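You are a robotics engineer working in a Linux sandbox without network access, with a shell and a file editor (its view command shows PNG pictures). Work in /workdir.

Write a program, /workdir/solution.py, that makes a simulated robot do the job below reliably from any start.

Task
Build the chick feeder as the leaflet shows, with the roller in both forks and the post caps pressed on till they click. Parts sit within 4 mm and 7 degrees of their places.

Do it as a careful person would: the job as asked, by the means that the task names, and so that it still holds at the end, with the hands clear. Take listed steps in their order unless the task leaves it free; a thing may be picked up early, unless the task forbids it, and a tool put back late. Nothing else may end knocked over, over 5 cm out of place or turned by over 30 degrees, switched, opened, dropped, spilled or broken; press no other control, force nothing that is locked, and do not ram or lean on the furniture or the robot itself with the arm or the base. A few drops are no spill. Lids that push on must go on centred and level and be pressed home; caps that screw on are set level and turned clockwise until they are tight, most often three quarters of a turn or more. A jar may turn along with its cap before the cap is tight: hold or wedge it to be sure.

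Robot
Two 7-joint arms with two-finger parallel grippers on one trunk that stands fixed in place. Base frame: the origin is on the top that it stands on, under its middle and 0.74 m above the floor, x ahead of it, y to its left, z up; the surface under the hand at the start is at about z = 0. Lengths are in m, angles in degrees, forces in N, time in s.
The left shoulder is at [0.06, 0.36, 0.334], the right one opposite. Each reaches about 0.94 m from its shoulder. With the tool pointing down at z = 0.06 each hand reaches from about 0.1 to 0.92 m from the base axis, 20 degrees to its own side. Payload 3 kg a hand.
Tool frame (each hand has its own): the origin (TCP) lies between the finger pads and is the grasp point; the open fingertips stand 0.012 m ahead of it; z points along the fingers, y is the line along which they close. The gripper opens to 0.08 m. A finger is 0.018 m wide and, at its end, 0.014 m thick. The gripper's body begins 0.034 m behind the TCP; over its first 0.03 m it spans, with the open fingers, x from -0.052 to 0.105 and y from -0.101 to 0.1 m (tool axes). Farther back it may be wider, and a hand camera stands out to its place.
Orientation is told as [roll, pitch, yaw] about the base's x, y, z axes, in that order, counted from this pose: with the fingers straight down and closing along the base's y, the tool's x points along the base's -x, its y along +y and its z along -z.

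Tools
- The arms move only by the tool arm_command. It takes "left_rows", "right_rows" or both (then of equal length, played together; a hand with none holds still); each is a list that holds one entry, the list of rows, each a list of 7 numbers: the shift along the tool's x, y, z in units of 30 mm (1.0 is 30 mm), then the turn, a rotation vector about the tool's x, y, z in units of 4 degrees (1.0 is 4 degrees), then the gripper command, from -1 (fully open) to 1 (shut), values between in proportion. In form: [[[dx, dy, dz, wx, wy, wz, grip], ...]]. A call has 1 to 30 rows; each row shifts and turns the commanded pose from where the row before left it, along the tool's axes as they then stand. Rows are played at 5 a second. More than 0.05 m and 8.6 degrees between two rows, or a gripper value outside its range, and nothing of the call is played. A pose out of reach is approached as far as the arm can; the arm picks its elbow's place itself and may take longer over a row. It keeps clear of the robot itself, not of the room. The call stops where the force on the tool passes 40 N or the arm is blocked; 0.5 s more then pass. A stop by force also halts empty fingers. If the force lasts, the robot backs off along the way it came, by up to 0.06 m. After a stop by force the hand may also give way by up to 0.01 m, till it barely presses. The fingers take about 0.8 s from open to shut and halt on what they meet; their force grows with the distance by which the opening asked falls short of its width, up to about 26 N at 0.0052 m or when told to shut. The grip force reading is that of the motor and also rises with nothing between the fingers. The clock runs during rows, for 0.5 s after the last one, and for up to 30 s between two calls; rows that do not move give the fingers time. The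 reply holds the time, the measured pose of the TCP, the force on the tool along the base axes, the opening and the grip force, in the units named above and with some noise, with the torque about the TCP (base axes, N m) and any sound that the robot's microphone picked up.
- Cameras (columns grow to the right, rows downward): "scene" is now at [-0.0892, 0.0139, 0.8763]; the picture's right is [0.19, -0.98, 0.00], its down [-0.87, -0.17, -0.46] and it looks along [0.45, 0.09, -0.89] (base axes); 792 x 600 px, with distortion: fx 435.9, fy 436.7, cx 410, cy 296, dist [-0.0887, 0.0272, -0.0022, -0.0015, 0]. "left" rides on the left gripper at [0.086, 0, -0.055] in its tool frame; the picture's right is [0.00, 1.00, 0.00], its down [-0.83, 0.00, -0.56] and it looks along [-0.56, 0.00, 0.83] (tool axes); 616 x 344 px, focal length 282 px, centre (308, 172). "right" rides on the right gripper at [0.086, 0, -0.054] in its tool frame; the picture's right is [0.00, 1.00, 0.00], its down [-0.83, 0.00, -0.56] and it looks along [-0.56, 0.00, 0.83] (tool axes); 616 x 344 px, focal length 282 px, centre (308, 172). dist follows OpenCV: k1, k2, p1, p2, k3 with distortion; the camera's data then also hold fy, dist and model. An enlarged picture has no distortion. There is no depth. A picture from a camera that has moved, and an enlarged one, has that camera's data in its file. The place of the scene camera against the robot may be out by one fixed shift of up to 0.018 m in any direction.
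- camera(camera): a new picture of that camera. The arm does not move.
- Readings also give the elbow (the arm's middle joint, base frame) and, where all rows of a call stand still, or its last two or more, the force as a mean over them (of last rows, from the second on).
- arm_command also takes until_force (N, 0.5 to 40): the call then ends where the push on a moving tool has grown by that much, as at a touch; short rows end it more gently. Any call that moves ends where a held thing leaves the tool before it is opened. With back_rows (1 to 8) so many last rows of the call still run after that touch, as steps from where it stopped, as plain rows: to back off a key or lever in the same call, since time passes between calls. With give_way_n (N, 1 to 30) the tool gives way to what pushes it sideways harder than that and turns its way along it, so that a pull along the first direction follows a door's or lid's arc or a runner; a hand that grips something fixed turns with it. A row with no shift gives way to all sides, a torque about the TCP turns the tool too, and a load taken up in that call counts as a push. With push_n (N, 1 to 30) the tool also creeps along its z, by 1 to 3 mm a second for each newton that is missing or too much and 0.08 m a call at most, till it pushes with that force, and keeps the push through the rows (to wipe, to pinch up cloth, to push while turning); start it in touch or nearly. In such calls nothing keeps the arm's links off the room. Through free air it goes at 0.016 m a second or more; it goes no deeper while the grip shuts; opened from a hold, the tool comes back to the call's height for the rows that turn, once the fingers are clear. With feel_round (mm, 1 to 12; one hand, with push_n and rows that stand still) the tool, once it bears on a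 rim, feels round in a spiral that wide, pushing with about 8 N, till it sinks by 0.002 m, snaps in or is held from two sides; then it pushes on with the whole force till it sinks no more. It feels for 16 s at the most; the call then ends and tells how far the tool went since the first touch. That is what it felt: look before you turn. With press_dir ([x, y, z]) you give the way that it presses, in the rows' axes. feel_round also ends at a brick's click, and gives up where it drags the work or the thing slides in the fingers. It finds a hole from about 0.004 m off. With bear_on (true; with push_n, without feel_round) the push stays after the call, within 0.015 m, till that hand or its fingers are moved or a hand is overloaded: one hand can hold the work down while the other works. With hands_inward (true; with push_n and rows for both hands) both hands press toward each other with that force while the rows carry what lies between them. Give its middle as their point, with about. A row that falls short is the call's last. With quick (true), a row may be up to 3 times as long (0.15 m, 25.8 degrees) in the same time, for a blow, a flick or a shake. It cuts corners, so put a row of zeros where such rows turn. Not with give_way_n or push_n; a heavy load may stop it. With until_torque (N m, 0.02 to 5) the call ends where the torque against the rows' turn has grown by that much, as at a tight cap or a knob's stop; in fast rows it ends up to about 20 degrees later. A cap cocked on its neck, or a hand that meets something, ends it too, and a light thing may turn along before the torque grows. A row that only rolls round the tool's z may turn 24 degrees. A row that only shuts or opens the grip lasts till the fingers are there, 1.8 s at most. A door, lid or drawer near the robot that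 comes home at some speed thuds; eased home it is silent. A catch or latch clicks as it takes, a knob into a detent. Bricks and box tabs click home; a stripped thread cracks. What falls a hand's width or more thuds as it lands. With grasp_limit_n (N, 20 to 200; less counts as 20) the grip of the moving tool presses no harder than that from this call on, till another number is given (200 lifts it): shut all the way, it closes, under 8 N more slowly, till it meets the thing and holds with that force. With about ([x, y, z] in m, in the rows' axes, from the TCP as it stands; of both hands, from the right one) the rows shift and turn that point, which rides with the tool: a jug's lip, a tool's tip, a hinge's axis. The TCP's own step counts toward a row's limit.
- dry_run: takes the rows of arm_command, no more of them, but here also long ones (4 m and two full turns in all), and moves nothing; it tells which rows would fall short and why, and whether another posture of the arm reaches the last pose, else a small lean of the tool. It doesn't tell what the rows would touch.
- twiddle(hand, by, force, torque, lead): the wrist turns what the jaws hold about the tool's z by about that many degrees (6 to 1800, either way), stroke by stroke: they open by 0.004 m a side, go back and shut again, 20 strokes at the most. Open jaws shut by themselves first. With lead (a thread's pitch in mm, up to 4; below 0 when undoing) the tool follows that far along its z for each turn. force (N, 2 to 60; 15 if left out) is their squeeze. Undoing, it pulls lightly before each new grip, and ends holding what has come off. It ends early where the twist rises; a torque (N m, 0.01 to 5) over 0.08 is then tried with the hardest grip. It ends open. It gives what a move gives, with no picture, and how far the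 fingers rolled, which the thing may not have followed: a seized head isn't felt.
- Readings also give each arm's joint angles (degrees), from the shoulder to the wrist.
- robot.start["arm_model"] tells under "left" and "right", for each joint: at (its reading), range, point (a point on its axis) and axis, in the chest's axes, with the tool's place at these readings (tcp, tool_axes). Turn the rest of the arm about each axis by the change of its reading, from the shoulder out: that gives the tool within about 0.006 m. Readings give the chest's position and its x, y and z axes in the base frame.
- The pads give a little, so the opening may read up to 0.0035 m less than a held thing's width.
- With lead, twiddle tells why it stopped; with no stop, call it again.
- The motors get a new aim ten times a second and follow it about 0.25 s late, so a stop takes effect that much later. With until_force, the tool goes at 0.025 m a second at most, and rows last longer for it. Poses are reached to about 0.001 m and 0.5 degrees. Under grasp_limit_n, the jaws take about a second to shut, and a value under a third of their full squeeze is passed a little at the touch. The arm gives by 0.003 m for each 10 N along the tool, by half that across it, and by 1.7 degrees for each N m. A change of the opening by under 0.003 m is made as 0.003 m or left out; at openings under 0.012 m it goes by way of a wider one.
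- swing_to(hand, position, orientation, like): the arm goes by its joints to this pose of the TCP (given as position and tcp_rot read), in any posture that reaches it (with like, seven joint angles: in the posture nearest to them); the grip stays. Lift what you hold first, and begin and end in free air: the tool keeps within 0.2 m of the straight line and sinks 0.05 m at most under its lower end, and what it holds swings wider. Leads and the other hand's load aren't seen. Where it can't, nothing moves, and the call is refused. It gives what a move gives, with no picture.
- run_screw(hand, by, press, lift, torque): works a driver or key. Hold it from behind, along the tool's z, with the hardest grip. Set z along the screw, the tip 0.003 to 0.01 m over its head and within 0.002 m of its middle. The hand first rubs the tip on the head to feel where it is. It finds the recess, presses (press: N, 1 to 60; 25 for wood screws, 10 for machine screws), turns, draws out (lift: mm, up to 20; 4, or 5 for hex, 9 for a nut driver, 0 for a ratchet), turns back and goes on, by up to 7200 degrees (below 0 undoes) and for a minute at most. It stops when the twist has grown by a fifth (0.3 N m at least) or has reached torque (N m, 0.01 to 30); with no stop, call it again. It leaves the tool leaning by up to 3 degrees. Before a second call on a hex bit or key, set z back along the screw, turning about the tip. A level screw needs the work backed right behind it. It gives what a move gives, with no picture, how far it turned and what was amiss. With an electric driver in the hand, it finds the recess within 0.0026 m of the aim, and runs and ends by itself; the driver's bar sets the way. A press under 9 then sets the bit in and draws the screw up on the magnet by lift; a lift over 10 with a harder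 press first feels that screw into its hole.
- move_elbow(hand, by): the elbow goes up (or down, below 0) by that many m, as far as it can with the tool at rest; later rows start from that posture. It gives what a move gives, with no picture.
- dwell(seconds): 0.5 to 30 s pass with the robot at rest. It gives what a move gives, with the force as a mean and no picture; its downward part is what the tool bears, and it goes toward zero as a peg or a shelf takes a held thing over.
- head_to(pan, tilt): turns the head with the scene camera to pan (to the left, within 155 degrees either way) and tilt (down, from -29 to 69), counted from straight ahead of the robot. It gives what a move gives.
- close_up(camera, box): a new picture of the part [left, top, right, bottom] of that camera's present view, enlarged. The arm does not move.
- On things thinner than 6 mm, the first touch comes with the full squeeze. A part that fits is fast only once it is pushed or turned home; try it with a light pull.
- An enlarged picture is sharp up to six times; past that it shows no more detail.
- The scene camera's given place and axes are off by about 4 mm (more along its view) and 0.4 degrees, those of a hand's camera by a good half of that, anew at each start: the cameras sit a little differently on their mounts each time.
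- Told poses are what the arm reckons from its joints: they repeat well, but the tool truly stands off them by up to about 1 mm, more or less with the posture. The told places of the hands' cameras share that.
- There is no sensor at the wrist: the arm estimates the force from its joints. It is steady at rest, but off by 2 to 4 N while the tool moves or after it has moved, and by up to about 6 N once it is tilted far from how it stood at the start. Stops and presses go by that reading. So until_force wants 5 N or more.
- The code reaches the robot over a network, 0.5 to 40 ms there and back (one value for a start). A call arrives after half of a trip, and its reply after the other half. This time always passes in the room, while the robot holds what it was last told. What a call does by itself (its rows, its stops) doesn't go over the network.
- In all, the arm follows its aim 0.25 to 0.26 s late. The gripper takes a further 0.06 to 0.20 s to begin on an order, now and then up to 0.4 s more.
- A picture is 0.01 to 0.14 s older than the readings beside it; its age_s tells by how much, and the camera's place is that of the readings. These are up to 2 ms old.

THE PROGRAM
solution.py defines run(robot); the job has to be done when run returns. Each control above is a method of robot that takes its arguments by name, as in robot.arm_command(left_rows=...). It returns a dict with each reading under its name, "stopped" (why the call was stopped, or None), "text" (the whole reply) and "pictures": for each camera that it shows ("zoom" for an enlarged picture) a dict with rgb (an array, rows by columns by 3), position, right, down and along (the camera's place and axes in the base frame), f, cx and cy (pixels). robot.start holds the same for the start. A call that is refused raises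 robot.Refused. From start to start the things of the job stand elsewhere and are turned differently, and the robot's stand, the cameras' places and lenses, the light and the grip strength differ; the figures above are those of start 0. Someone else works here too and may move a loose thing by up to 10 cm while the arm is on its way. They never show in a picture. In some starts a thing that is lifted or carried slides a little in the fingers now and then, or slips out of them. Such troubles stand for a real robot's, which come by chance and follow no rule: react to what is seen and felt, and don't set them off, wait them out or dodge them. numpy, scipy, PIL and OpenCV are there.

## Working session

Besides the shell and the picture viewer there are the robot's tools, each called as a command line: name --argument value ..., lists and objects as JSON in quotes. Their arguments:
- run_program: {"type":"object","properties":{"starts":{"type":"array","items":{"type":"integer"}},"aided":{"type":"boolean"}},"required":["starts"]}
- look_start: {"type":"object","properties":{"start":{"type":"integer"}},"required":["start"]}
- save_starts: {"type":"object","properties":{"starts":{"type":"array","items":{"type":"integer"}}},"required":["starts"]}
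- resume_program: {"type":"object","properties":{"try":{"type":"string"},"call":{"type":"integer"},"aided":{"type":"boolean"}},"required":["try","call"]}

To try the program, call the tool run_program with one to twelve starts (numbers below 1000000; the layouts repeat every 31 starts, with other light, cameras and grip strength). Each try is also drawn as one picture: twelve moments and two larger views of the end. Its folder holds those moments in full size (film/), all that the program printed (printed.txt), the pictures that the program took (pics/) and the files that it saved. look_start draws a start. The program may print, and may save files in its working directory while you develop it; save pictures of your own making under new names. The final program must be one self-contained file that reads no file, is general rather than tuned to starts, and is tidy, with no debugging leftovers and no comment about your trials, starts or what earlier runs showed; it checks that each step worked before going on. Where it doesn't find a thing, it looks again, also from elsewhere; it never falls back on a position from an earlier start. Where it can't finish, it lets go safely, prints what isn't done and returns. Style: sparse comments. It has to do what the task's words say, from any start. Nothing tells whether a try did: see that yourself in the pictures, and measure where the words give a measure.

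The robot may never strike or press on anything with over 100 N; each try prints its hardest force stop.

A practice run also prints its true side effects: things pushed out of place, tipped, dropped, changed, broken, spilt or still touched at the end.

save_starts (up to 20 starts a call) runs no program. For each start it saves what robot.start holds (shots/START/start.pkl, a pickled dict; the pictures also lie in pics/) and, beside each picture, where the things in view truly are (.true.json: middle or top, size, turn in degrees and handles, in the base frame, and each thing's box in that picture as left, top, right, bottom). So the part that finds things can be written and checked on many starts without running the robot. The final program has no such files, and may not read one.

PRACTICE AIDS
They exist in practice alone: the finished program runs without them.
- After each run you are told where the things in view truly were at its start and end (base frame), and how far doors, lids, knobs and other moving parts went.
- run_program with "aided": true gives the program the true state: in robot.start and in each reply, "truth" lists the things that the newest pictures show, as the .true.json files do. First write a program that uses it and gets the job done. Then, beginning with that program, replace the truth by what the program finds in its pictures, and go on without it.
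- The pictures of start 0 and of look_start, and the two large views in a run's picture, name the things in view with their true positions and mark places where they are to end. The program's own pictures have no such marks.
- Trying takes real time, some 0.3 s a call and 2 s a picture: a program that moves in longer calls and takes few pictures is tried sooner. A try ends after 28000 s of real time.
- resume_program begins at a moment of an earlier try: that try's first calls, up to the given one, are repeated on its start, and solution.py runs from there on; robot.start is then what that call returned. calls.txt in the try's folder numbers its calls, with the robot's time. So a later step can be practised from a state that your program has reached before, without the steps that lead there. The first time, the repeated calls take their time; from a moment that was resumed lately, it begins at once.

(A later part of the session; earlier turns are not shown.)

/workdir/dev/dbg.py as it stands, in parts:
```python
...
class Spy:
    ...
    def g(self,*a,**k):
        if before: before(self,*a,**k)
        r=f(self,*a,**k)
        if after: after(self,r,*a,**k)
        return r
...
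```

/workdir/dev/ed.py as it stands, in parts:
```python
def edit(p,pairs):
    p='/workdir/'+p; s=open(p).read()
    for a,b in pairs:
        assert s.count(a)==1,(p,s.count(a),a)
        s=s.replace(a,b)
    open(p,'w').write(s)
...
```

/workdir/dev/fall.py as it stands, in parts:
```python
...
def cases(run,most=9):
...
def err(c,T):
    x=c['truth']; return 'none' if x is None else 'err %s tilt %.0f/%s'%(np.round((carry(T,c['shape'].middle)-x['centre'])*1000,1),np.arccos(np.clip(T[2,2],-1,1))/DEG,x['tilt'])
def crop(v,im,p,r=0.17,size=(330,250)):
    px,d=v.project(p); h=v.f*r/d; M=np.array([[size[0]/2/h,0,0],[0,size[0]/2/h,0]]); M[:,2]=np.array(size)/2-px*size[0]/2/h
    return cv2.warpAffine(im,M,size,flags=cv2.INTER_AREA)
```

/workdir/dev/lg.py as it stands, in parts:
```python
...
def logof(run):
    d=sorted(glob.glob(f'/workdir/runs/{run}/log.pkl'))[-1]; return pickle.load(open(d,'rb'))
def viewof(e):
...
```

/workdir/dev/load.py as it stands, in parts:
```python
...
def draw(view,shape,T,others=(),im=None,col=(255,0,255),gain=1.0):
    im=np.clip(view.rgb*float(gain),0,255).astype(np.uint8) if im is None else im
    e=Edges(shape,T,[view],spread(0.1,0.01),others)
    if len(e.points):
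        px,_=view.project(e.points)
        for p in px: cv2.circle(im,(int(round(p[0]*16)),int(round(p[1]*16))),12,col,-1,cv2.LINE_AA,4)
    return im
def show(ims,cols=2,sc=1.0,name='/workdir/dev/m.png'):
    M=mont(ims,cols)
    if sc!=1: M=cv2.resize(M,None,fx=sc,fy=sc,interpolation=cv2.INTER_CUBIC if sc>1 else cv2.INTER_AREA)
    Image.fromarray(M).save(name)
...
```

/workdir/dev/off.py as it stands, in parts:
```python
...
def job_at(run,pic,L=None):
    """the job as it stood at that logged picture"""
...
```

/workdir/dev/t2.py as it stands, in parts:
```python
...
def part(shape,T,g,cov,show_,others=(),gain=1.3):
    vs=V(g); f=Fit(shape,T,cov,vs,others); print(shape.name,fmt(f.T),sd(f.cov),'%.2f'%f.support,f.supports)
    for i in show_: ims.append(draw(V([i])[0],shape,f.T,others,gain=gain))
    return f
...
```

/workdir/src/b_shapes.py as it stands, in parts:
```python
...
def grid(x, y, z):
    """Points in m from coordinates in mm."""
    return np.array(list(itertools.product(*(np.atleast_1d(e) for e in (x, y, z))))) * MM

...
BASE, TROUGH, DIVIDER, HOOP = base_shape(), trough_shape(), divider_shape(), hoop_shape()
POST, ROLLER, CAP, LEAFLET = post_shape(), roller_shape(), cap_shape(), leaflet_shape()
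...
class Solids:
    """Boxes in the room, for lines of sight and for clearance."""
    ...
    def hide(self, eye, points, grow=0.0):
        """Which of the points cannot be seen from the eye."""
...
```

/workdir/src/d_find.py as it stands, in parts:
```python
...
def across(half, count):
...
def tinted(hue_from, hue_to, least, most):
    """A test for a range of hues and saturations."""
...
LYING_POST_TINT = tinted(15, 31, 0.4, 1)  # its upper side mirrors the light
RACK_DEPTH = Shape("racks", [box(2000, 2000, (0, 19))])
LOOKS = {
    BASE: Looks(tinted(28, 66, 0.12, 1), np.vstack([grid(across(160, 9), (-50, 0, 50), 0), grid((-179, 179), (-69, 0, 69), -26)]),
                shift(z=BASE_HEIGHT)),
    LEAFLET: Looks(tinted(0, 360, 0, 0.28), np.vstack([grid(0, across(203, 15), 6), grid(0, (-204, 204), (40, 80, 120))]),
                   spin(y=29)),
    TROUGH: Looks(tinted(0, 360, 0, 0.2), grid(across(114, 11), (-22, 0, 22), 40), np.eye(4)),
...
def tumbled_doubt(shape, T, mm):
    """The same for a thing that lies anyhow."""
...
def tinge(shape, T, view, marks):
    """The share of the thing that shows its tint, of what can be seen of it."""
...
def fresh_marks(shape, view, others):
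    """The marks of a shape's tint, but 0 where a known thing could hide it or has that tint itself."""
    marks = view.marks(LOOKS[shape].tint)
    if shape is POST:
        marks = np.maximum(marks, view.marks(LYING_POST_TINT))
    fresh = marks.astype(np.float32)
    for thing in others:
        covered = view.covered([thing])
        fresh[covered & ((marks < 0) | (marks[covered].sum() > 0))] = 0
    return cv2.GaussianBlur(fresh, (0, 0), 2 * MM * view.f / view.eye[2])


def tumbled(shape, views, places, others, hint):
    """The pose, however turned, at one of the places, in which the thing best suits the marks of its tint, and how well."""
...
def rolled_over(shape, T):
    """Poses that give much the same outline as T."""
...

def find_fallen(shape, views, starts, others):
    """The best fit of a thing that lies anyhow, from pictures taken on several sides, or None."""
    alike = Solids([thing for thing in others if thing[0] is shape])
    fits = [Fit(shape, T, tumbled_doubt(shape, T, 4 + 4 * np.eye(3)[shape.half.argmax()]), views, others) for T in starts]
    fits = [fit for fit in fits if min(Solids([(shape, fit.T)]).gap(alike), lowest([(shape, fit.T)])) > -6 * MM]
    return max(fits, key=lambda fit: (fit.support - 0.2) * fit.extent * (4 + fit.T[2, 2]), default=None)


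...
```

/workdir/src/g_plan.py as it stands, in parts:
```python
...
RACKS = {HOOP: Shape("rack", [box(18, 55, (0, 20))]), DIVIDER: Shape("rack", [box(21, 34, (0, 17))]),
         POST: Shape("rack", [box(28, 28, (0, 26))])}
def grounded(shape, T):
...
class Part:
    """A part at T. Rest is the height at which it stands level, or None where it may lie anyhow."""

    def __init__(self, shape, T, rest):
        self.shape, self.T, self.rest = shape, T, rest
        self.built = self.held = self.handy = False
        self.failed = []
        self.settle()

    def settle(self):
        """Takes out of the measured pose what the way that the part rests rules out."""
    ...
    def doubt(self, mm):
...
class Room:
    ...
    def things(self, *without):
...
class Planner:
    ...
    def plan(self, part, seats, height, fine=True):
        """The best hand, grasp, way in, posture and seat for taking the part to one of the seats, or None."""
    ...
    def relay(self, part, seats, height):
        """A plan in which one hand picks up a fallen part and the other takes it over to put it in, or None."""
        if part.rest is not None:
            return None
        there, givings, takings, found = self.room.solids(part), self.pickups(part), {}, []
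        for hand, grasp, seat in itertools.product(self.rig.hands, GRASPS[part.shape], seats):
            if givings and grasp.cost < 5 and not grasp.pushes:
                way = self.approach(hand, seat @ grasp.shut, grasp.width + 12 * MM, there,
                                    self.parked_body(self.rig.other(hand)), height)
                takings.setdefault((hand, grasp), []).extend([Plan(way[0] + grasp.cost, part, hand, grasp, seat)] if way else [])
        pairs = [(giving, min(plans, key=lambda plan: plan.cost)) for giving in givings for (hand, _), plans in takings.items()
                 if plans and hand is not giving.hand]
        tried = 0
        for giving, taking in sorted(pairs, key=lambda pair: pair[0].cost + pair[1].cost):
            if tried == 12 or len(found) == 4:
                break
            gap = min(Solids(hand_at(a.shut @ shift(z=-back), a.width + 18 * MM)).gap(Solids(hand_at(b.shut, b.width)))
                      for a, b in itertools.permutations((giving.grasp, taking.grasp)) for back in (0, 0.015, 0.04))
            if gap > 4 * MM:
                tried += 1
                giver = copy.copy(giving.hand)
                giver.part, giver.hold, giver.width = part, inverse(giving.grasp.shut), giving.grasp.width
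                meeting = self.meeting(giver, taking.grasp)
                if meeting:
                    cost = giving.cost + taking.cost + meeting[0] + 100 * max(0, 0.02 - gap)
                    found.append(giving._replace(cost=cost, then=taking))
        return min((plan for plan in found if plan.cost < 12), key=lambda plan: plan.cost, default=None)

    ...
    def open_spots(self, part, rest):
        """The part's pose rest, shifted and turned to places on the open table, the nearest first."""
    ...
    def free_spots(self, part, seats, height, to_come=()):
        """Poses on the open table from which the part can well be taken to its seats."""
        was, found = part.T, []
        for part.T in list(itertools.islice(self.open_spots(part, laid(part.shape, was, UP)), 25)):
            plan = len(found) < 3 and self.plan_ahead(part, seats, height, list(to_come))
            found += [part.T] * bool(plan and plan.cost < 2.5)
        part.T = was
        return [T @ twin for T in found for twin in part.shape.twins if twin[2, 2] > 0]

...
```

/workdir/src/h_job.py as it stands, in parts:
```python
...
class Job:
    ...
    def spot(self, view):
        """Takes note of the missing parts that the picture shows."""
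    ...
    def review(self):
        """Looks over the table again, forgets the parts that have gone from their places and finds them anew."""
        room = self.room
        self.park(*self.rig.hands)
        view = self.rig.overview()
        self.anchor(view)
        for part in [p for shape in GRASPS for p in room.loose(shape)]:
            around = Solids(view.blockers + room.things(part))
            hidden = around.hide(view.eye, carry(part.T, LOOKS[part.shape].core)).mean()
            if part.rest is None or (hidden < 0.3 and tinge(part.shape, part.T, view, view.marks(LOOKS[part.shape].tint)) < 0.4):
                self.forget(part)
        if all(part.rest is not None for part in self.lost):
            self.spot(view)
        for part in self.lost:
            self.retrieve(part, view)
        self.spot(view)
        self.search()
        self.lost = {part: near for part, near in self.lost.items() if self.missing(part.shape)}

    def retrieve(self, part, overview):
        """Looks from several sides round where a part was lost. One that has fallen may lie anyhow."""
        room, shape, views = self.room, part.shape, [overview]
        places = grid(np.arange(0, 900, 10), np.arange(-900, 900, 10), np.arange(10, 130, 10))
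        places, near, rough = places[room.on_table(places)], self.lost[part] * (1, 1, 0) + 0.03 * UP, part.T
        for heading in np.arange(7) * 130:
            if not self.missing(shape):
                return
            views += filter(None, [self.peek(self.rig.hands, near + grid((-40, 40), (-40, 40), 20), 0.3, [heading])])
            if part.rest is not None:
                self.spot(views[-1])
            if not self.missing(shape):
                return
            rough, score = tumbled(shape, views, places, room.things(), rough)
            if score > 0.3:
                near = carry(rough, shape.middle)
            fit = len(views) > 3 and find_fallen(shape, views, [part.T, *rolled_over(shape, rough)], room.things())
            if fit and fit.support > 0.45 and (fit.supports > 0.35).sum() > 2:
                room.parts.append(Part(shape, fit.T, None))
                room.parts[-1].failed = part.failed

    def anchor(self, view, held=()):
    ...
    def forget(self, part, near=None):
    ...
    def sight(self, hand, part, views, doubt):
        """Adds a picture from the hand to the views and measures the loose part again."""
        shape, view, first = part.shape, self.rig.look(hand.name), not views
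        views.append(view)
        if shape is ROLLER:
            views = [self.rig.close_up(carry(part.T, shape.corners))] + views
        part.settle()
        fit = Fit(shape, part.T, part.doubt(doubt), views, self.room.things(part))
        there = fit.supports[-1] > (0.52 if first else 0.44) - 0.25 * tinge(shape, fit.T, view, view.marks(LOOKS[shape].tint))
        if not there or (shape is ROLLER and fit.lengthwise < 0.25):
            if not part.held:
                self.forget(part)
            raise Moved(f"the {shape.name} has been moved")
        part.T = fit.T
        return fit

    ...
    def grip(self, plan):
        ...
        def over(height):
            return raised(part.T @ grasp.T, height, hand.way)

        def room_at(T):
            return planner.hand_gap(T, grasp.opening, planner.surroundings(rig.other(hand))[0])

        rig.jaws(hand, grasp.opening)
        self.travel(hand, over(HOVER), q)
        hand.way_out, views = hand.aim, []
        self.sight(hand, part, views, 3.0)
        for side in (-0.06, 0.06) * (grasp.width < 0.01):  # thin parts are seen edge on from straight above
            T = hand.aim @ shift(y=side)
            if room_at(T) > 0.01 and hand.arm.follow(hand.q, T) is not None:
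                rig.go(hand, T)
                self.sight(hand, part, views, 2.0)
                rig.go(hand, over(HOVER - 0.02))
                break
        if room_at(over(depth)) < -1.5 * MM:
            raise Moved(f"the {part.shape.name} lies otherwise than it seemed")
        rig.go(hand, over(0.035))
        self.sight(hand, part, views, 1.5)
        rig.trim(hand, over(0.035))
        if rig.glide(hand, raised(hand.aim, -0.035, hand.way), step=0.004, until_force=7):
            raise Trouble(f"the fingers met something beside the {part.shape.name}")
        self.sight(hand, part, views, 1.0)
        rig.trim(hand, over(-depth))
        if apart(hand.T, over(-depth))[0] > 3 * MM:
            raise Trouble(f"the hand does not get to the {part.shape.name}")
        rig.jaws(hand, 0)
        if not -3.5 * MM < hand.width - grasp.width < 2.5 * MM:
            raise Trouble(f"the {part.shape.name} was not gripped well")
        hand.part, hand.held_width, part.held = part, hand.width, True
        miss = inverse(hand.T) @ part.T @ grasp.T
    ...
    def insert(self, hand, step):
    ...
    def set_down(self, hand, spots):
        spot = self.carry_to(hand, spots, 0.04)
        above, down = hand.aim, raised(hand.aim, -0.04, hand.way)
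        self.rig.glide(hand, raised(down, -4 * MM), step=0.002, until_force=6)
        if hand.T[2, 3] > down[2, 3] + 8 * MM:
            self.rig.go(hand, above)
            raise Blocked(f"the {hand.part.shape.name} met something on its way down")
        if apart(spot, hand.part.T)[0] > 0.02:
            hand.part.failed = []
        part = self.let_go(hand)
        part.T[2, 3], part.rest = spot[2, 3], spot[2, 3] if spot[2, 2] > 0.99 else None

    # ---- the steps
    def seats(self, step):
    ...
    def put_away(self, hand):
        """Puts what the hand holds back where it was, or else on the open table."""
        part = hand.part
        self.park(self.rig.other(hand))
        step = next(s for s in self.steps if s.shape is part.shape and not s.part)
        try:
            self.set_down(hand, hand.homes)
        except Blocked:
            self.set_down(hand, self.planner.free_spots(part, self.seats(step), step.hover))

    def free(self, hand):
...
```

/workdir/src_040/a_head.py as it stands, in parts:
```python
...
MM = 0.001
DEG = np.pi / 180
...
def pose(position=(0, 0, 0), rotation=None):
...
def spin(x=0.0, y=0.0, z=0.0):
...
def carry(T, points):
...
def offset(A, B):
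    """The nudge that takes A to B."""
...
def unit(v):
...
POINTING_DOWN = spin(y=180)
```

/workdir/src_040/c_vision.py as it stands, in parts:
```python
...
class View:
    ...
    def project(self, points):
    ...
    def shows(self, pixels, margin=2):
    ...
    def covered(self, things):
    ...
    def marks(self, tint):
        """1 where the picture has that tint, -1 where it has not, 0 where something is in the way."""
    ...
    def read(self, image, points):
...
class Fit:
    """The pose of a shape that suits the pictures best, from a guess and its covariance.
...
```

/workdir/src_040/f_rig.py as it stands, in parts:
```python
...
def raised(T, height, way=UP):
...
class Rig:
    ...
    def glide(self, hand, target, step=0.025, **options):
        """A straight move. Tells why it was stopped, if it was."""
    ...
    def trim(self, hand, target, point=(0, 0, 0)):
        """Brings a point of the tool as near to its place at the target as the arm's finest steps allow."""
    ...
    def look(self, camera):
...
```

```bash
cd /workdir/dev; cat > t65.py <<'E'
from fall import *
import warnings; warnings.simplefilter('ignore')
ims=[]
for run in sys.argv[1:]:
    for c in cases(run):
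        if c['shape'] is not POST: continue
        views,others=c['views'],c['others']; T=c['last']
        for k in range(2,len(views)+1): T=tumbled(POST,views[:k],c['places'],others,T)[0]
        f=find_fallen(POST,views,[c['last'],*rolled_over(POST,T)],others)
        if f.T[2,2]>0.95: continue
        V=[f.T@pose(POST.middle)@spin(x=a)@spin(z=b)@pose(-POST.middle) for a in (0,180) for b in (0,90)]
        F=[Fit(POST,v,tumbled_doubt(POST,v,1.0),views,others) for v in V]
        print(run,err(c,f.T),c['truth'] and c['truth'].get('turn',c['truth'].get('yaw')),[('%.2f %.1f'%(g.support,(g.support-.5)*g.extent),np.round(g.supports,2).tolist()) for g in F][0],['%.3f/%.0f'%(g.support,g.extent) for g in F])
        ims+=[crop(v,np.uint8(np.clip(v.rgb,0,255)),carry(f.T,POST.middle),0.09,(250,220)) for v in views]
show(ims[:16],4,0.9)
E
python3 t65.py 041_start114 041_start117 041_start116; sed -n '/^class Edges/,/^class Fit/p' ../src/c_vision.py
```

```text
041_start114 err [ 0.2 -0.1  0.5] tilt 77/103 -92.0 ('0.53 2.2', [0.59, 0.3, 0.7, 0.57]) ['0.529/75', '0.553/66', '0.479/75', '0.599/64']
041_start117 err [-0.1  0.4  0.3] tilt 90/90 28.0 ('0.57 6.2', [0.45, 0.56, 0.7, 0.54]) ['0.567/93', '0.561/91', '0.496/98', '0.574/86']
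041_start116 err [-0.4 -0.5 -0.3] tilt 90/90 77.0 ('0.67 16.9', [0.52, 0.72, 0.65, 0.8]) ['0.667/101', '0.575/96', '0.541/97', '0.588/90']
class Edges:
    """The colour steps that pictures show across the visible edges of a shape at one pose.

    A nudge has two more numbers here: how much wider than it is the outline seems, in m and in pixels.
    """

    PEAKS = 5
    SWELL = np.array([0.15 * MM, 0.3])

    def __init__(self, shape, T, views, cov, others=()):
        own, rest = Solids([(shape, T)]), list(others)
        found = [self.gather(shape, T, view, cov, own, Solids(rest + view.blockers)) for view in views]
        counts = [len(f[0]) for f in found]
        self.view = np.repeat(np.arange(len(views)), counts)
        self.slope, self.steps, self.strength, self.grain, self.weight, self.line, self.points = (
            np.concatenate(column) for column in zip(*found))

    def gather(self, shape, T, view, cov, own, rest):
        points, tangent = carry(T, shape.spots), shape.tangent @ T[:3, :3].T
        normal = unit(np.cross(tangent, points - view.eye))
        points = points + normal * shape.radius[:, None]
        normal = unit(np.cross(tangent, points - view.eye))
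        sight = unit(points - view.eye)
        pixels, depth = view.project(points)
        length = np.linalg.norm(np.cross(tangent, sight), axis=1)
        keep = view.shows(pixels) & (length > 0.15)
        index = np.flatnonzero(keep)
        probe = points[index] + (normal * np.sign(shape.radius)[:, None] - 2 * sight)[index] * (
            0.42 * np.abs(shape.radius[index, None]))
        index = index[~own.hide(view.eye, probe, -0.15 * MM) & ~rest.hide(view.eye, points[index] - sight[index] * MM)]
        if not len(index):
            empty = np.zeros((0, self.PEAKS))
            return np.zeros((0, 8)), empty, empty, empty[:, 0], empty[:, 0], np.zeros(0, int), np.zeros((0, 3))
        points, tangent, normal, pixels = points[index], tangent[index], normal[index], pixels[index]

        lengthwise = (view.project(points + tangent * 1e-4)[0] - pixels) / 1e-4
        across = unit(lengthwise)[:, ::-1] * (1, -1)
        scale = (((view.project(points + normal * 1e-4)[0] - pixels) / 1e-4) * across).sum(1)
        across, scale = across * np.sign(scale)[:, None], np.abs(scale)
        slope = np.hstack([normal, np.cross(points - T[:3, 3], normal)])
        reach = np.clip((3 * np.sqrt(((slope @ cov) * slope).sum(1)) + 0.7 * MM) * scale, 4, 120)
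        covered = [own.hide(view.eye, view.eye + 3 * (points + side * MM * normal - view.eye)) for side in (-0.5, 0.5)]
        outward = np.where(shape.radius[index], np.sign(shape.radius[index]), 1.0 * covered[0] - covered[1])
        slope = np.column_stack([slope, outward, outward / scale])
        ticks = np.arange(-int(reach.max()) - 2, int(reach.max()) + 3)

        line = pixels[:, None] + ticks[None, :, None] * across[:, None]
        stride = lengthwise * np.minimum(shape.run[index], 12 / np.linalg.norm(lengthwise, axis=1))[:, None]
        profile = np.mean([view.sample(line + k * stride[:, None]) for k in (-0.4, -0.2, 0, 0.2, 0.4)], axis=0)
        change = np.linalg.norm(profile[:, 2:] - profile[:, :-2], axis=2) / 2
        light = GAMMA * (cv2.blur(profile[:, 1:-1, 0], (9, 1)) ** (1 / GAMMA) + 0.1) ** GAMMA
        left, middle, right = change[:, :-2], change[:, 1:-1], change[:, 2:]
        contrast = (middle / light[:, 1:-1]) ** 2
        peak = (middle > left) & (middle >= right) & (np.abs(ticks[2:-2]) <= reach[:, None]) & view.shows(line[:, 2:-2], 1)
        strength = np.where(peak, contrast / (contrast + 0.035 ** 2), 0)
        place = ticks[2:-2] + np.clip(0.5 * (left - right) / np.minimum(left - 2 * middle + right, -1e-6), -0.5, 0.5)
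        best = np.argsort(-strength, axis=1)[:, :self.PEAKS]
        steps = np.take_along_axis(place, best, 1) / scale[:, None]
        grain = np.hypot(0.12 * MM, 0.4 / scale)
        seen = shape.run[index] * length[index]
        weight = seen / np.sqrt(np.bincount(shape.line[index], seen)[shape.line[index]] * 10 * MM)
        return slope, steps, np.take_along_axis(strength, best, 1), grain, weight, shape.line[index], points

    def match(self, deltas, blur):
        """For each nudge and edge spot: the step that suits best, and how well."""
        miss = self.steps[None] - (deltas @ self.slope.T)[..., None]
        width = np.hypot(blur, 1.5 * self.grain)[None, :, None]
        fit = self.strength[None] * np.exp(-0.5 * (miss / width).astype(np.float32) ** 2)
        best = fit.argmax(2)[..., None]
        return np.take_along_axis(miss, best, 2)[..., 0], np.take_along_axis(fit, best, 2)[..., 0]

    def solve(self, starts, blurs, mean, information):
        deltas, mean = np.pad(starts, ((0, 0), (0, 8 - starts.shape[1]))), np.pad(mean, (0, 2))
        information = block_diag(information, *self.SWELL ** -2)
        outer = (self.slope[:, :, None] * self.slope[:, None]).reshape(-1, 64)
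        for blur in blurs:
            miss, fit = self.match(deltas, blur)
            weight = fit * self.weight / (self.grain ** 2 + blur ** 2)
            known = (weight @ outer).reshape(-1, 8, 8) + information
            pull = (weight * miss) @ self.slope + (mean - deltas) @ information
            deltas = deltas + np.linalg.solve(known, pull[..., None])[..., 0]
        score = self.match(deltas, blurs[-1])[1] @ self.weight
        score -= 0.05 * (((deltas - mean) @ information) * (deltas - mean)).sum(1)
        return deltas, score, known


class Fit:
```

View /workdir/dev/m.png

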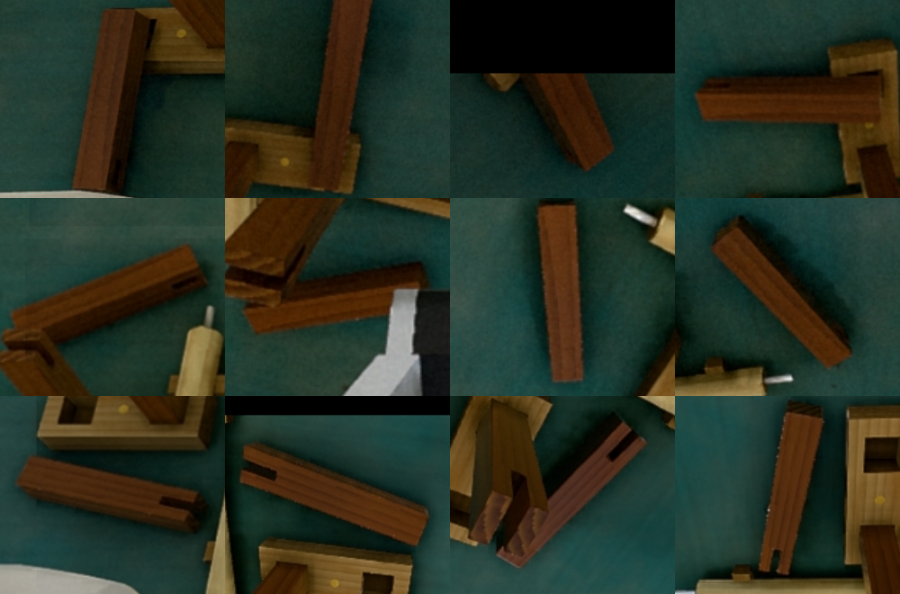

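```bash
cd /workdir; for r in 113 115; do sed -n '/DROP hoop/,/GAVE UP/p' runs/041_start$r/log.txt | grep -E "fallen hoop|PICK|sight|!!|OVER|held|handed|measure|lower|enter" | cut -c1-180 | head -20; done;  sed -n '/DROP divider/,/BUILT/p' runs/041_start116/log.txt | grep -E "fallen div|PICK|sight|!!|OVER|held|handed" | cut -c1-180 | head -6; sed -n '/^class View/,/^class Edges/p' src/c_vision.py
```

```text
  !! Dropped test drop
  fallen hoop pic 97 views 4 0.67 [0.68 0.74 0.59 0.65] [400.7 -57.6 47.0][178.0 -74.9 -90.6] err[0.5 1.1 0.5] tilt 105 cpu 1.2
#296 t=498 PICK hoop left cost 1.9 tool [0.0 41.0 37.8][180.0 -74.9 0.5] part [400.7 -57.6 47.0][178.0 -74.9 -90.6]
  sight pic 109 0.70 0.75 [-0.07 -0.08 0.10][-0.38 0.02 -0.25] err[0.3 1.0 0.9] tilt 105
  sight pic 110 0.67 0.71 [0.12 -0.27 -0.49][0.06 -0.01 -0.06] err[0.3 0.7 0.4] tilt 105
  sight pic 111 0.49 0.67 [-0.12 -0.23 0.06][0.24 -0.05 0.22] err[0.4 0.5 0.2] tilt 105
  !! Moved the hoop has been moved
  fallen hoop pic 122 views 4 0.61 [0.66 0.62 0.55 0.61] [400.7 -57.4 45.9][177.7 -75.6 -90.4] err[0.5 1.1 -0.0] tilt 105 cpu 1.1
#336 t=577 PICK hoop right cost 3.4 tool [7.7 41.1 12.3][180.0 75.6 -179.4] part [400.7 -57.4 45.9][177.7 -75.6 -90.4]
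  sight pic 129 0.77 0.77 [-0.20 -1.14 1.29][0.53 1.45 -0.07] err[-0.1 0.1 0.9] tilt 105
  sight pic 130 0.72 0.75 [-0.30 0.27 -0.32][-0.13 -1.08 -0.17] err[-0.3 0.3 0.6] tilt 105
  sight pic 131 0.73 0.77 [-0.08 -0.28 0.41][0.65 0.52 0.38] err[-0.2 0.2 0.5] tilt 105
  sight pic 132 0.79 0.77 [-0.03 -0.01 -0.05][0.02 -0.36 -0.23] err[-0.3 0.2 0.4] tilt 105
  held [3.7] hold vs nominal [0.32 0.03 -1.35][-0.18 0.15 -0.07]
#356 t=604 OVER hoop left cost 0.1 tool [0.0 0.0 93.7][0.0 -0.0 90.0] part [400.1 -58.6 47.2][175.7 -74.6 -88.5]
  !! Moved the hoop has been moved
  !! Blocked the hoop cannot be brought to its place
  !! Blocked the hoop cannot be brought to its place
  !! GAVE UP
  !! Dropped test drop
  fallen hoop pic 90 views 4 0.63 [0.63 0.62 0.69 0.58] [391.6 -107.8 12.5][87.1 -76.3 -142.3] err[0.2 -0.4 0.1] tilt 90 cpu 1.1
#227 t=323 PICK hoop left cost 9.6 tool [11.6 43.8 61.6][-0.0 74.3 13.7] part [391.6 -107.8 12.5][87.1 -76.3 -142.3]
  sight pic 91 0.74 0.67 [0.44 0.05 2.22][-1.07 -2.33 0.02] err[0.6 -0.4 0.5] tilt 90
  sight pic 92 0.70 0.68 [0.04 -0.82 -1.39][-0.30 0.85 -0.15] err[0.8 -1.1 -0.7] tilt 90
  sight pic 93 0.76 0.72 [-0.02 0.18 -0.23][0.34 0.11 0.04] err[0.7 -1.0 -0.6] tilt 90
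  sight pic 94 0.74 0.73 [-0.05 0.07 -0.24][0.18 0.13 -0.02] err[0.7 -0.9 -0.7] tilt 90
  held [3.6] hold vs nominal [0.91 -0.33 0.16][0.05 0.10 0.32]
#244 t=346 OVER hoop right cost 1.2 tool [0.0 0.0 95.6][0.0 -15.0 90.0] part [392.0 -108.3 12.9][92.9 -75.7 -148.1]
  sight pic 95 0.64 0.64 [0.48 1.57 -2.10][-0.89 0.07 -0.82] err[-0.6 0.3 -0.7] tilt 44
  sight pic 96 0.61 0.64 [-0.35 -0.14 -0.17][-0.10 0.21 0.74] err[-0.5 0.0 -0.8] tilt 44
  !! Moved the hoop lies otherwise than it seemed
  !! Blocked the hoop cannot be brought to its place
  !! Blocked the hoop cannot be brought to its place
  !! Blocked the hoop cannot be brought to its place
  !! Blocked the hoop cannot be brought to its place
  !! GAVE UP
  !! Dropped test drop
  fallen divider pic 51 views 4 0.61 [0.57 0.53 0.51 0.90] [307.8 -96.5 -0.4][-2.8 -60.6 88.7] err[-0.2 0.3 -1.2] tilt 63 cpu 1.0
#125 t=176 PICK divider left cost 8.4 tool [9.8 0.0 15.5][0.0 -60.6 180.0] part [307.8 -96.5 -0.4][-2.8 -60.6 88.7]
  sight pic 52 0.93 0.71 [-0.26 0.33 2.25][3.61 0.08 0.39] err[-0.2 -0.2 -0.5] tilt 63
  !! Moved the divider lies otherwise than it seemed
  fallen divider pic 62 views 4 0.62 [0.59 0.49 0.51 0.95] [307.2 -97.1 1.5][-0.9 -63.3 87.0] err[-0.6 -0.9 -0.5] tilt 63 cpu 1.1
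class View:
    """A picture without distortion, with its camera's pose and what stood in the way."""

    def __init__(self, picture, camera, mend=None, blockers=(), balance=1.0):
        self.camera, self.blockers, self.balance = camera, list(blockers), balance
        self.f, self.centre = picture["f"], np.array([picture["cx"], picture["cy"]])
        rgb = np.ascontiguousarray(picture["rgb"])
        if "dist" in picture:
            lens = np.array([[self.f, 0, self.centre[0]], [0, picture["fy"], self.centre[1]], [0, 0, 1]])
            plain = lens.copy()
            plain[1, 1] = self.f
            rgb = cv2.undistort(rgb, lens, np.asarray(picture["dist"], float), None, plain)
        self.rgb = rgb
        self.size = np.array(rgb.shape[1::-1])
        axes = np.column_stack([picture[k] for k in ("right", "down", "along")])
        self.told = pose(picture["position"], Rotation.from_matrix(axes).as_matrix())
        self.T = self.told if mend is None else self.told @ mend
        self._smooth = None

    @property
    def eye(self):
        return self.T[:3, 3]

    def project(self, points):
        local = (np.asarray(points, float) - self.eye) @ self.T[:3, :3]
        depth = np.maximum(local[..., 2], 1e-4)
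        return local[..., :2] / depth[..., None] * self.f + self.centre - 0.5, depth

    def rays(self, pixels):
        flat = (np.asarray(pixels, float) + 0.5 - self.centre) / self.f
        return np.concatenate([flat, np.ones_like(flat[..., :1])], -1) @ self.T[:3, :3].T

    def at_height(self, pixels, z):
        rays = self.rays(pixels)
        return self.eye + rays * ((z - self.eye[2]) / np.minimum(rays[..., 2:], -1e-3))

    def shows(self, pixels, margin=2):
        return ((pixels > margin) & (pixels < self.size - 1 - margin)).all(-1)

    def sharpen(self, tiles, zoom):
        """Enlarges this picture and lays enlarged pictures of its parts over it."""
        self.f, self.centre, self.size = self.f * zoom, self.centre * zoom, (self.size * zoom).astype(int)
        whole = cv2.resize(self.rgb, tuple(self.size), interpolation=cv2.INTER_CUBIC)
        self.rgb = whole.copy()
        for tile in tiles:
            corners = (tile.size - 1) * np.array([[0, 0], [1, 0], [1, 1], [0, 1]])
            there = self.project(self.eye + tile.rays(corners))[0]
            warp = cv2.getPerspectiveTransform(np.float32(corners), np.float32(there))
            patch = cv2.warpPerspective(tile.rgb, warp, tuple(self.size))
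            inside = cv2.warpPerspective(np.ones(tile.size[::-1], np.float32), warp, tuple(self.size)) > 0.999
            self.rgb[inside] = np.minimum(patch[inside] * (whole[inside].mean() / patch[inside].mean()), 255)

    def covered(self, things):
        mask = np.zeros(self.size[::-1], np.uint8)
        for shape, T in things:
            for corners in carry(T, shape.corners).reshape(-1, 8, 3):
                pixels, depth = self.project(corners)
                if depth.min() > 5 * MM:
                    cv2.fillConvexPoly(mask, cv2.convexHull(pixels.astype(np.int32)), 1)
        return mask > 0

    def marks(self, tint):
        """1 where the picture has that tint, -1 where it has not, 0 where something is in the way."""
        rgb = cv2.GaussianBlur(self.rgb.astype(np.float32), (0, 0), 0.8) * np.float32(self.balance)
        marks = 2 * cv2.morphologyEx(np.uint8(tint(rgb)), cv2.MORPH_OPEN, np.ones((3, 3))).astype(np.int8) - 1
        marks[self.covered(self.blockers)] = marks[[0, -1]] = marks[:, [0, -1]] = 0
        return marks

    def read(self, image, points):
        pixels = np.clip(np.rint(self.project(points)[0]), 0, self.size - 1).astype(int)
        return image[pixels[..., 1], pixels[..., 0]]

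    def sample(self, pixels):
        """Brightness and two colour differences at a grid of pixels."""
        if self._smooth is None:
            mix = np.array([[0.3, 0.5, 0.2], [0.9, -0.9, 0.0], [0.3, 0.3, -0.6]], np.float32)
            self._smooth = cv2.GaussianBlur((self.rgb.astype(np.float32) / 255) ** GAMMA, (0, 0), 0.8) @ mix.T
        pixels = pixels.astype(np.float32)
        return cv2.remap(self._smooth, pixels[..., 0], pixels[..., 1], cv2.INTER_LINEAR,
                         borderMode=cv2.BORDER_REPLICATE)


class Edges:
```

```bash
cd /workdir/dev; cat > t66.py <<'E'
from fall import *
import warnings; warnings.simplefilter('ignore')
ims=[]
for a in sys.argv[1:]:
    run,i=a.split(':'); i=int(i); L=logof(run); j=job_at(run,i,L); v=viewof(L[i]); e=L[i]
    c=[p for p in j.room.parts if p.held] or [p for p in j.room.parts if not p.built and p.T[2,2]<0.9 and p.shape is HOOP]; p=c[0]
    f=Fit(p.shape,p.T,tumbled_doubt(p.shape,p.T,3.0),[v],j.room.things(p)); print(a,e['tag'],'%.2f'%f.support,'%.0f'%f.extent,'tinge %.2f'%tinge(p.shape,f.T,v,v.marks(LOOKS[p.shape].tint)),np.round(offset(p.T,f.T)/([MM]*3+[DEG]*3),1))
    ims.append(draw(v,p.shape,p.T))
show(ims,2,0.8)
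E
python3 t66.py 041_start113:112 041_start113:133 041_start115:95 041_start115:96
```

```text
041_start113:112 pick hoop 0.23 16 tinge 0.41 [-0.4  0.3 -0.3 -0.5  0.5  1. ]
041_start113:133 over hoop 0.42 17 tinge 0.12 [-1.6 -1.9 -3.3  0.4 -4.3 -8.4]
041_start115:95 over hoop 0.64 15 tinge 1.00 [ 0.5  1.6 -2.1 -0.9  0.1 -0.8]
041_start115:96 over hoop 0.62 19 tinge 0.94 [-1.4  1.2 -2.8 -0.3  1.1  0.9]
```

View /workdir/dev/m.png

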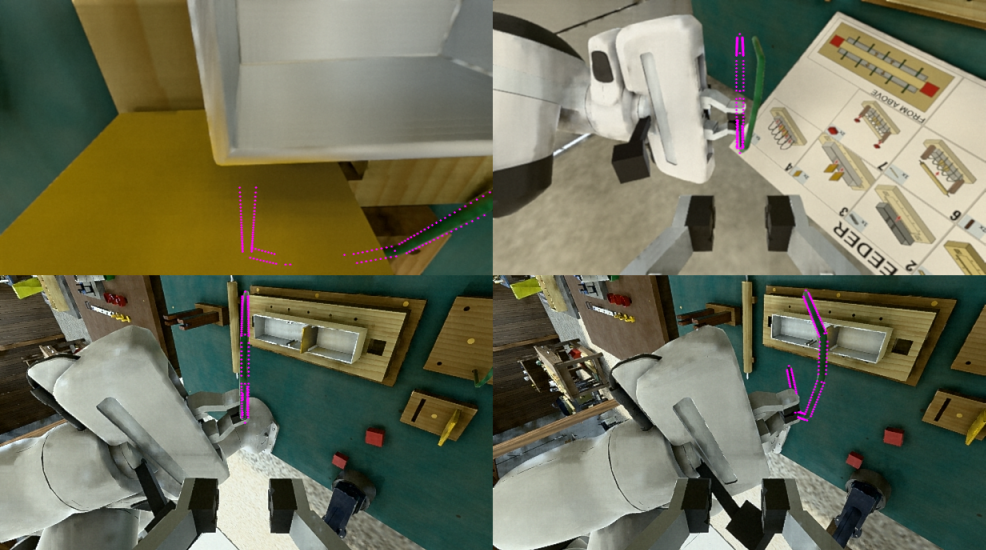

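```bash
cd /workdir; cat > /tmp/e1.py <<'E'
import sys; sys.path.insert(0,'/workdir/dev')
from ed import *
edit('src/d_find.py',[
('''def find_fallen(shape, views, starts, others):''','''def slot_contrast(T, views, others):
    """How much the place of a post's slot differs in colour from the wood below it."""
    contrasts = [0.0]
    for view, side in itertools.product(views, (-14, 14)):
        points = carry(T, grid(side, (-2, 0, 2), (123, 126, 129, 95, 103, 111)))
        facing = np.sign(side) * T[:3, 0] @ unit(view.eye - points[0]) > 0.25
        if facing and view.shows(view.project(points)[0]).all() and not Solids(view.blockers + others).hide(view.eye, points).any():
            slot, wood = np.median(view.read(view.rgb, points).reshape(3, 2, 3, 3), axis=(0, 2)) + 5
            contrasts.append(np.linalg.norm(slot - wood) / np.linalg.norm(wood))
    return np.mean(sorted(contrasts)[-2:])


def find_fallen(shape, views, starts, others):'''),
('''    return max(fits, key=lambda fit: (fit.support - 0.2) * fit.extent * (4 + fit.T[2, 2]), default=None)
''','''    best = max(fits, key=lambda fit: (fit.support - 0.2) * fit.extent * (4 + fit.T[2, 2]), default=None)
    if best and shape is POST:
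        alike = [best.T @ pose(POST.middle) @ spin(x=x, z=z) @ pose(-POST.middle) for x in (0, 180) for z in (0, 90)]
        T = max(alike, key=lambda T: slot_contrast(T, views, others))
        return Fit(POST, T, tumbled_doubt(POST, T, 1.5), views, others) if slot_contrast(T, views, others) > 0.2 else None
    return best
''')])
edit('src/g_plan.py',[
('''        self.failed = []
        self.settle()''','''        self.failed, self.views = [], []
        self.settle()'''),
('''    """A part at T. Rest is the height at which it stands level, or None where it may lie anyhow."""''',
'''    """A part at T. Rest is the height at which it stands level, or None where it lies anyhow, as its views show."""'''),
('''            if gap > 4 * MM:''','''            if gap > 9 * MM:'''),
('''if plan.cost < 12)''','''if plan.cost < 7)'''),
])
edit('src/h_job.py',[
('''            if part.rest is None or (hidden < 0.3 and tinge(part.shape, part.T, view, view.marks(LOOKS[part.shape].tint)) < 0.4):
                self.forget(part)
''','''            gone = hidden < 0.3 and tinge(part.shape, part.T, view, view.marks(LOOKS[part.shape].tint)) < 0.4
            if not part.views if part.rest is None else gone:
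                self.forget(part)
'''),
('''                room.parts[-1].failed = part.failed
''','''                room.parts[-1].failed, room.parts[-1].views = part.failed, views[1:]
'''),
('''        shape, view, first = part.shape, self.rig.look(hand.name), not views
''','''        shape, view, first = part.shape, self.rig.look(hand.name), not views and part.rest is not None
'''),
('''        fit = Fit(shape, part.T, part.doubt(doubt), views, self.room.things(part))
''','''        fit = Fit(shape, part.T, part.doubt(doubt), part.views + views, self.room.things(part), tries=max(120, int(40 * doubt)))
'''),
('''        self.sight(hand, part, views, 3.0)
''','''        self.sight(hand, part, views, 9.0 if part.held else 3.0)
'''),
('''        rig.trim(hand, over(0.035))
        if rig.glide(hand, raised(hand.aim, -0.035, hand.way), step=0.004, until_force=7):
''','''        rig.trim(hand, over(0.035))
        part.views = []
        if rig.glide(hand, raised(hand.aim, -0.035, hand.way), step=0.004, until_force=7):
'''),
('''            self.set_down(hand, self.planner.free_spots(part, self.seats(step), step.hover))
''','''            hanging = self.planner.open_spots(part, grounded(part.shape, POINTING_DOWN @ hand.hold))
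            self.set_down(hand, self.planner.free_spots(part, self.seats(step), step.hover) + list(itertools.islice(hanging, 12)))
'''),
('''        part.T[2, 3], part.rest = spot[2, 3], spot[2, 3] if spot[2, 2] > 0.99 else None
''','''        part.T[2, 3] = spot[2, 3]
        part.rest = spot[2, 3] if spot[2, 2] > 0.99 and abs(spot[2, 3] - LOOKS[part.shape].rest[2, 3]) < 3.2 * MM else None
'''),
])
edit('src/g_plan.py',[
('''        was, found = part.T, []
        for part.T in list(''','''        was, found = part.T, []
        if part.shape in RACKS:
            return found
        for part.T in list('''),
])
E
python3 /tmp/e1.py; cd dev; cat > t65.py <<'E'
from fall import *
import warnings; warnings.simplefilter('ignore')
for run in sys.argv[1:]:
  for d in sorted(glob.glob(f'/workdir/runs/{run}*/log.txt')):
    r=d.split('/')[-2]
    if 'RETRIEVE post' not in open(d).read(): continue
    for c in cases(r,20):
        if c['shape'] is not POST: continue
        views,others=c['views'],c['others']; T=c['last']
        for k in range(2,len(views)+1): T=tumbled(POST,views[:k],c['places'],others,T)[0]
        f=find_fallen(POST,views,[c['last'],*rolled_over(POST,T)],others)
        if f is None: print(r,'None',len(views),c['truth'] and c['truth']['tilt']); continue
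        V=[f.T@pose(POST.middle)@spin(x=a)@spin(z=b)@pose(-POST.middle) for a in (0,180) for b in (0,90)]
        print(r,len(views),err(c,f.T),'%.2f'%f.support,[round(float(slot_contrast(v,views,others)),2) for v in V])
E
OMP_NUM_THREADS=1 python3 t65.py 035 036 037 038 039 041 2>&1 | tail -30
```

```text
036_start1 4 err [-0.2  0.9 -0.7] tilt 0/0 0.66 [0.68, 0.07, 0.0, 0.0]
036_start1 4 err [-0.1  0.2  0.2] tilt 90/90 0.61 [0.6, 0.07, 0.13, 0.04]
036_start2 4 err [ 0.6 -0.1 -0.4] tilt 90/90 0.57 [0.28, 0.04, 0.13, 0.05]
036_start5 4 err [ 0.5  0.2 -1. ] tilt 90/90 0.57 [0.36, 0.04, 0.08, 0.06]
036_start5 4 err [-0.   0.  -0.7] tilt 90/90 0.59 [0.35, 0.04, 0.08, 0.08]
036_start5 4 err [-0.2 -0.  -0.6] tilt 90/90 0.61 [0.36, 0.06, 0.08, 0.07]
036_start7 4 err [ 1.   1.2 -0.7] tilt 101/101 0.65 [0.65, 0.02, 0.03, 0.03]
036_start78 4 err [ 0.2  0.7 -0. ] tilt 90/90 0.54 [0.38, 0.04, 0.12, 0.03]
036_start8 None 4 90
037_start10 4 err [ 0.  -0.8 -0.2] tilt 90/90 0.62 [0.5, 0.04, 0.07, 0.03]
037_start11 4 err [-1.1  0.4  1. ] tilt 90/90 0.59 [0.52, 0.05, 0.04, 0.07]
037_start12 4 err [ 0.7 -0.1  0.5] tilt 102/102 0.64 [0.26, 0.06, 0.08, 0.05]
037_start12 4 err [-0.7 -0.4 -0.7] tilt 102/102 0.73 [0.83, 0.07, 0.06, 0.19]
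037_start13 4 err [ 0.1 -0.  -0.7] tilt 90/90 0.66 [0.77, 0.07, 0.04, 0.13]
037_start14 4 err [ 0.4  0.1 -0.2] tilt 100/100 0.75 [0.89, 0.17, 0.06, 0.17]
037_start14 4 err [ 0.1  0.1 -0.3] tilt 100/100 0.68 [0.84, 0.13, 0.06, 0.46]
037_start9 4 err [-0.   1.   0.3] tilt 101/101 0.63 [0.81, 0.01, 0.05, 0.03]
037_start9 4 err [100.9 185.6  45.7] tilt 0/101 0.63 [0.68, 0.08, 0.0, 0.0]
037_start9 4 err [100.3 185.3  45.6] tilt 0/101 0.60 [0.67, 0.08, 0.0, 0.0]
037_start9 4 err [ 0.3  0.6 -0.2] tilt 101/101 0.67 [0.81, 0.1, 0.04, 0.06]
038_start110 4 err [ 0.2  0.2 -0.8] tilt 0/0 0.66 [0.7, 0.06, 0.0, 0.0]
041_start112 4 err [ 0.  -0.2 -0.3] tilt 0/0 0.72 [0.79, 0.04, 0.17, 0.14]
041_start114 None 4 103
041_start116 4 err [-0.4 -0.5 -0.3] tilt 90/90 0.67 [0.82, 0.26, 0.01, 0.04]
041_start117 4 err [-0.8  1.8  0.5] tilt 90/90 0.57 [0.53, 0.04, 0.1, 0.04]
```

```bash
cd /workdir; python3 - <<'E'
import sys; sys.path.insert(0,'/workdir/dev')
from ed import *
edit('src/h_job.py',[('''        part.T[2, 3] = spot[2, 3]
        part.rest = spot[2, 3] if spot[2, 2] > 0.99 and abs(spot[2, 3] - LOOKS[part.shape].rest[2, 3]) < 3.2 * MM else None
''','''        part.T[2, 3], part.rest = spot[2, 3], spot[2, 3] if spot[2, 2] > 0.99 else None
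''')])
E
cd dev; cat > t62.py <<'E'
from fall import *
import warnings; warnings.simplefilter('ignore')
ims=[[],[]]
for run in sys.argv[2:]:
  c=[c for c in cases(run) if c['shape'].name==sys.argv[1]][0]; p=np.array(c['truth']['centre']); sh=c['shape']
  for v in c['views'][:3]:
    m=fresh_marks(sh,v,c['others']); im=np.uint8(np.clip(v.rgb,0,255))
    hsv=cv2.cvtColor(np.float32(v.rgb*v.balance),cv2.COLOR_RGB2HSV); print(np.round(v.read(hsv,p[None]),2),np.round(np.median(v.read(hsv,carry(c['job'].room.base,grid(across(160,9),(-50,50),0))),axis=0),2))
    ims[0].append(crop(v,im,p,0.1,(190,170))); ims[1].append(crop(v,np.uint8(np.dstack([m*120+128]*3)),p,0.1,(190,170)))
show(ims[0]+ims[1],len(ims[0]),1)
E
python3 t62.py divider 041_start113 041_start117
```

```text
[[ 48.74   0.73 199.31]] [ 47.67   0.41 156.67]
[[ 50.18   0.74 226.33]] [ 49.59   0.35 162.18]
[[ 49.78   0.93 111.76]] [ 48.58   0.41 151.2 ]
[[ 48.84   0.86 136.9 ]] [ 47.66   0.42 123.77]
[[ 50.47   0.74 191.36]] [ 49.85   0.39 123.31]
[[48.87  0.96 77.82]] [ 48.56   0.43 130.47]
```

View /workdir/dev/m.png

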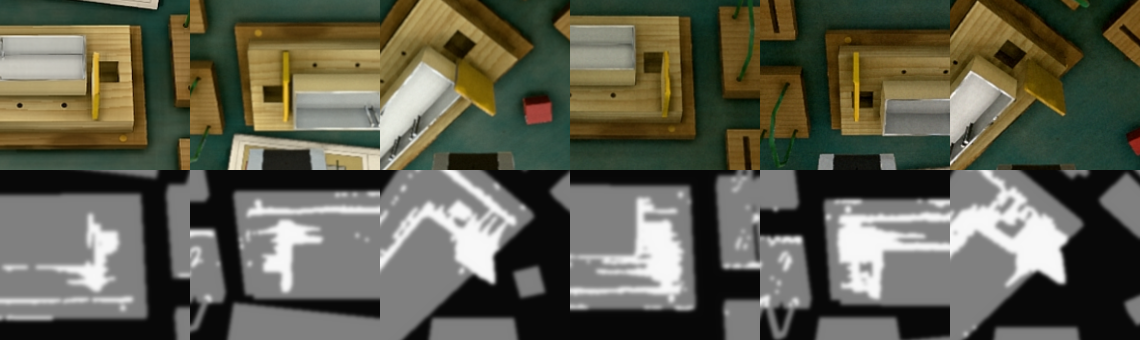

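```bash
cd /workdir; cd dev; export OMP_NUM_THREADS=1; R="041_start112 041_start113 041_start114 041_start116 041_start117 039_start103 039_start104 039_start105 039_start108"; NOPLAN=1 SH=divider MOST=4 python3 t52.py $R 2>/dev/null | cut -c1-150 > /tmp/a.txt & cd ..; sleep 8; python3 - <<'E'
import sys; sys.path.insert(0,'/workdir/dev')
from ed import *
edit('src/d_find.py',[('''    fresh = marks.astype(np.float32)
''','''    if shape is DIVIDER:
        marks = np.where(view.covered(others), view.marks(BEYOND_WOOD_TINT), marks)
    fresh = marks.astype(np.float32)
'''),('''RACK_DEPTH =''','''BEYOND_WOOD_TINT = tinted(43, 64, 0.68, 1)  # a yellow that the wood does not reach in the shade
RACK_DEPTH =''')])
E
cd dev;  NOPLAN=1 SH=divider MOST=4 python3 t52.py $R 2>/dev/null | cut -c1-150 > /tmp/b.txt; wait; cat /tmp/a.txt; echo; cat /tmp/b.txt
```

```text
041_start112 divider ['0.97 1', '0.92 1', '0.91 1'] 0.68 [0.54 0.78 0.71 0.68] err [-0.4  0.   0.6] tilt 91/90 2.6s
041_start113 divider ['0.98 28', '0.92 6', '0.89 9'] 0.31 [0.58 0.37 0.13 0.18] err [-7.5 -0.3 -7.2] tilt 52/0 2.5s
041_start113 divider ['0.98 22', '0.97 14', '0.92 9'] 0.30 [0.35 0.46 0.1  0.28] err [ -0.5 -12.   -7.5] tilt 48/0 2.5s
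041_start114 divider ['0.95 4', '0.94 1', '0.95 2'] 0.73 [0.77 0.77 0.67 0.69] err [-0.4  0.2 -0.3] tilt 90/90 2.4s
041_start116 divider ['0.96 9', '0.96 1', '0.96 1'] 0.60 [0.56 0.52 0.48 0.88] err [-0.2  0.3 -1.2] tilt 61/63 2.5s
041_start116 divider ['0.96 0', '0.96 1', '0.96 1'] 0.62 [0.59 0.48 0.51 0.95] err [-0.6 -0.9 -0.5] tilt 63/63 2.6s
041_start117 divider ['0.96 29', '0.92 20', '0.94 19'] 0.38 [0.37 0.54 0.2  0.37] err [  2.9   0.5 -19.7] tilt 88/0 2.7s
039_start103 divider ['0.84 58', '0.73 54', '0.73 53'] 0.38 [0.76 0.54 0.08 0.16] err [ 24.8 -18.1 -47.4] tilt 57/51 2.5s
039_start104 divider ['0.93 1', '0.94 1', '0.94 2'] 0.63 [0.59 0.66 0.75 0.53] err [-0.9  0.4  1. ] tilt 72/74 3.1s
039_start105 divider ['0.97 2', '0.97 2', '0.97 3'] 0.64 [0.56 0.65 0.68 0.7 ] err [-1.3 -0.1  1.9] tilt 57/59 2.6s
039_start108 divider ['0.97 2', '0.94 1', '0.94 1'] 0.68 [0.56 0.81 0.68 0.69] err [-0.1 -0.8 -0.1] tilt 89/90 2.6s

041_start112 divider ['0.97 1', '0.92 1', '0.91 1'] 0.68 [0.54 0.78 0.71 0.68] err [-0.4  0.   0.6] tilt 91/90 2.9s
041_start113 divider ['0.89 20', '0.87 11', '0.82 10'] 0.41 [0.56 0.73 0.2  0.22] err [ 1.1  0.3 -3.2] tilt 110/0 2.9s
041_start113 divider ['0.86 768', '0.87 19', '0.79 4'] 0.50 [0.51 0.68 0.35 0.42] err [3.2 0.5 3. ] tilt 90/0 2.9s
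041_start114 divider ['0.94 4', '0.94 3', '0.94 2'] 0.72 [0.72 0.77 0.69 0.69] err [-0.4  0.2 -0.3] tilt 90/90 3.1s
041_start116 divider ['0.95 7', '0.96 1', '0.96 1'] 0.61 [0.57 0.53 0.51 0.9 ] err [-0.2  0.3 -1.2] tilt 61/63 3.0s
041_start116 divider ['0.96 1', '0.95 1', '0.95 1'] 0.62 [0.59 0.49 0.51 0.95] err [-0.6 -0.9 -0.5] tilt 63/63 3.1s
041_start117 divider ['0.91 9', '0.88 6', '0.92 1'] 0.58 [0.43 0.76 0.52 0.61] err [ 0.1  0.8 -0.2] tilt 1/0 3.2s
039_start103 divider ['0.57 762', '0.60 27', '0.65 0'] 0.62 [0.7  0.84 0.32 0.55] err [ 0.2  0.2 -0.1] tilt 51/51 2.8s
039_start104 divider ['0.93 1', '0.94 1', '0.93 1'] 0.63 [0.59 0.66 0.76 0.53] err [-0.9  0.4  1. ] tilt 72/74 2.9s
039_start105 divider ['0.95 14', '0.96 3', '0.97 3'] 0.64 [0.56 0.65 0.68 0.7 ] err [-1.3 -0.1  1.8] tilt 57/59 2.8s
039_start108 divider ['0.97 2', '0.95 1', '0.94 1'] 0.68 [0.59 0.78 0.68 0.67] err [-0.1 -0.7 -0.3] tilt 89/90 2.9s
```

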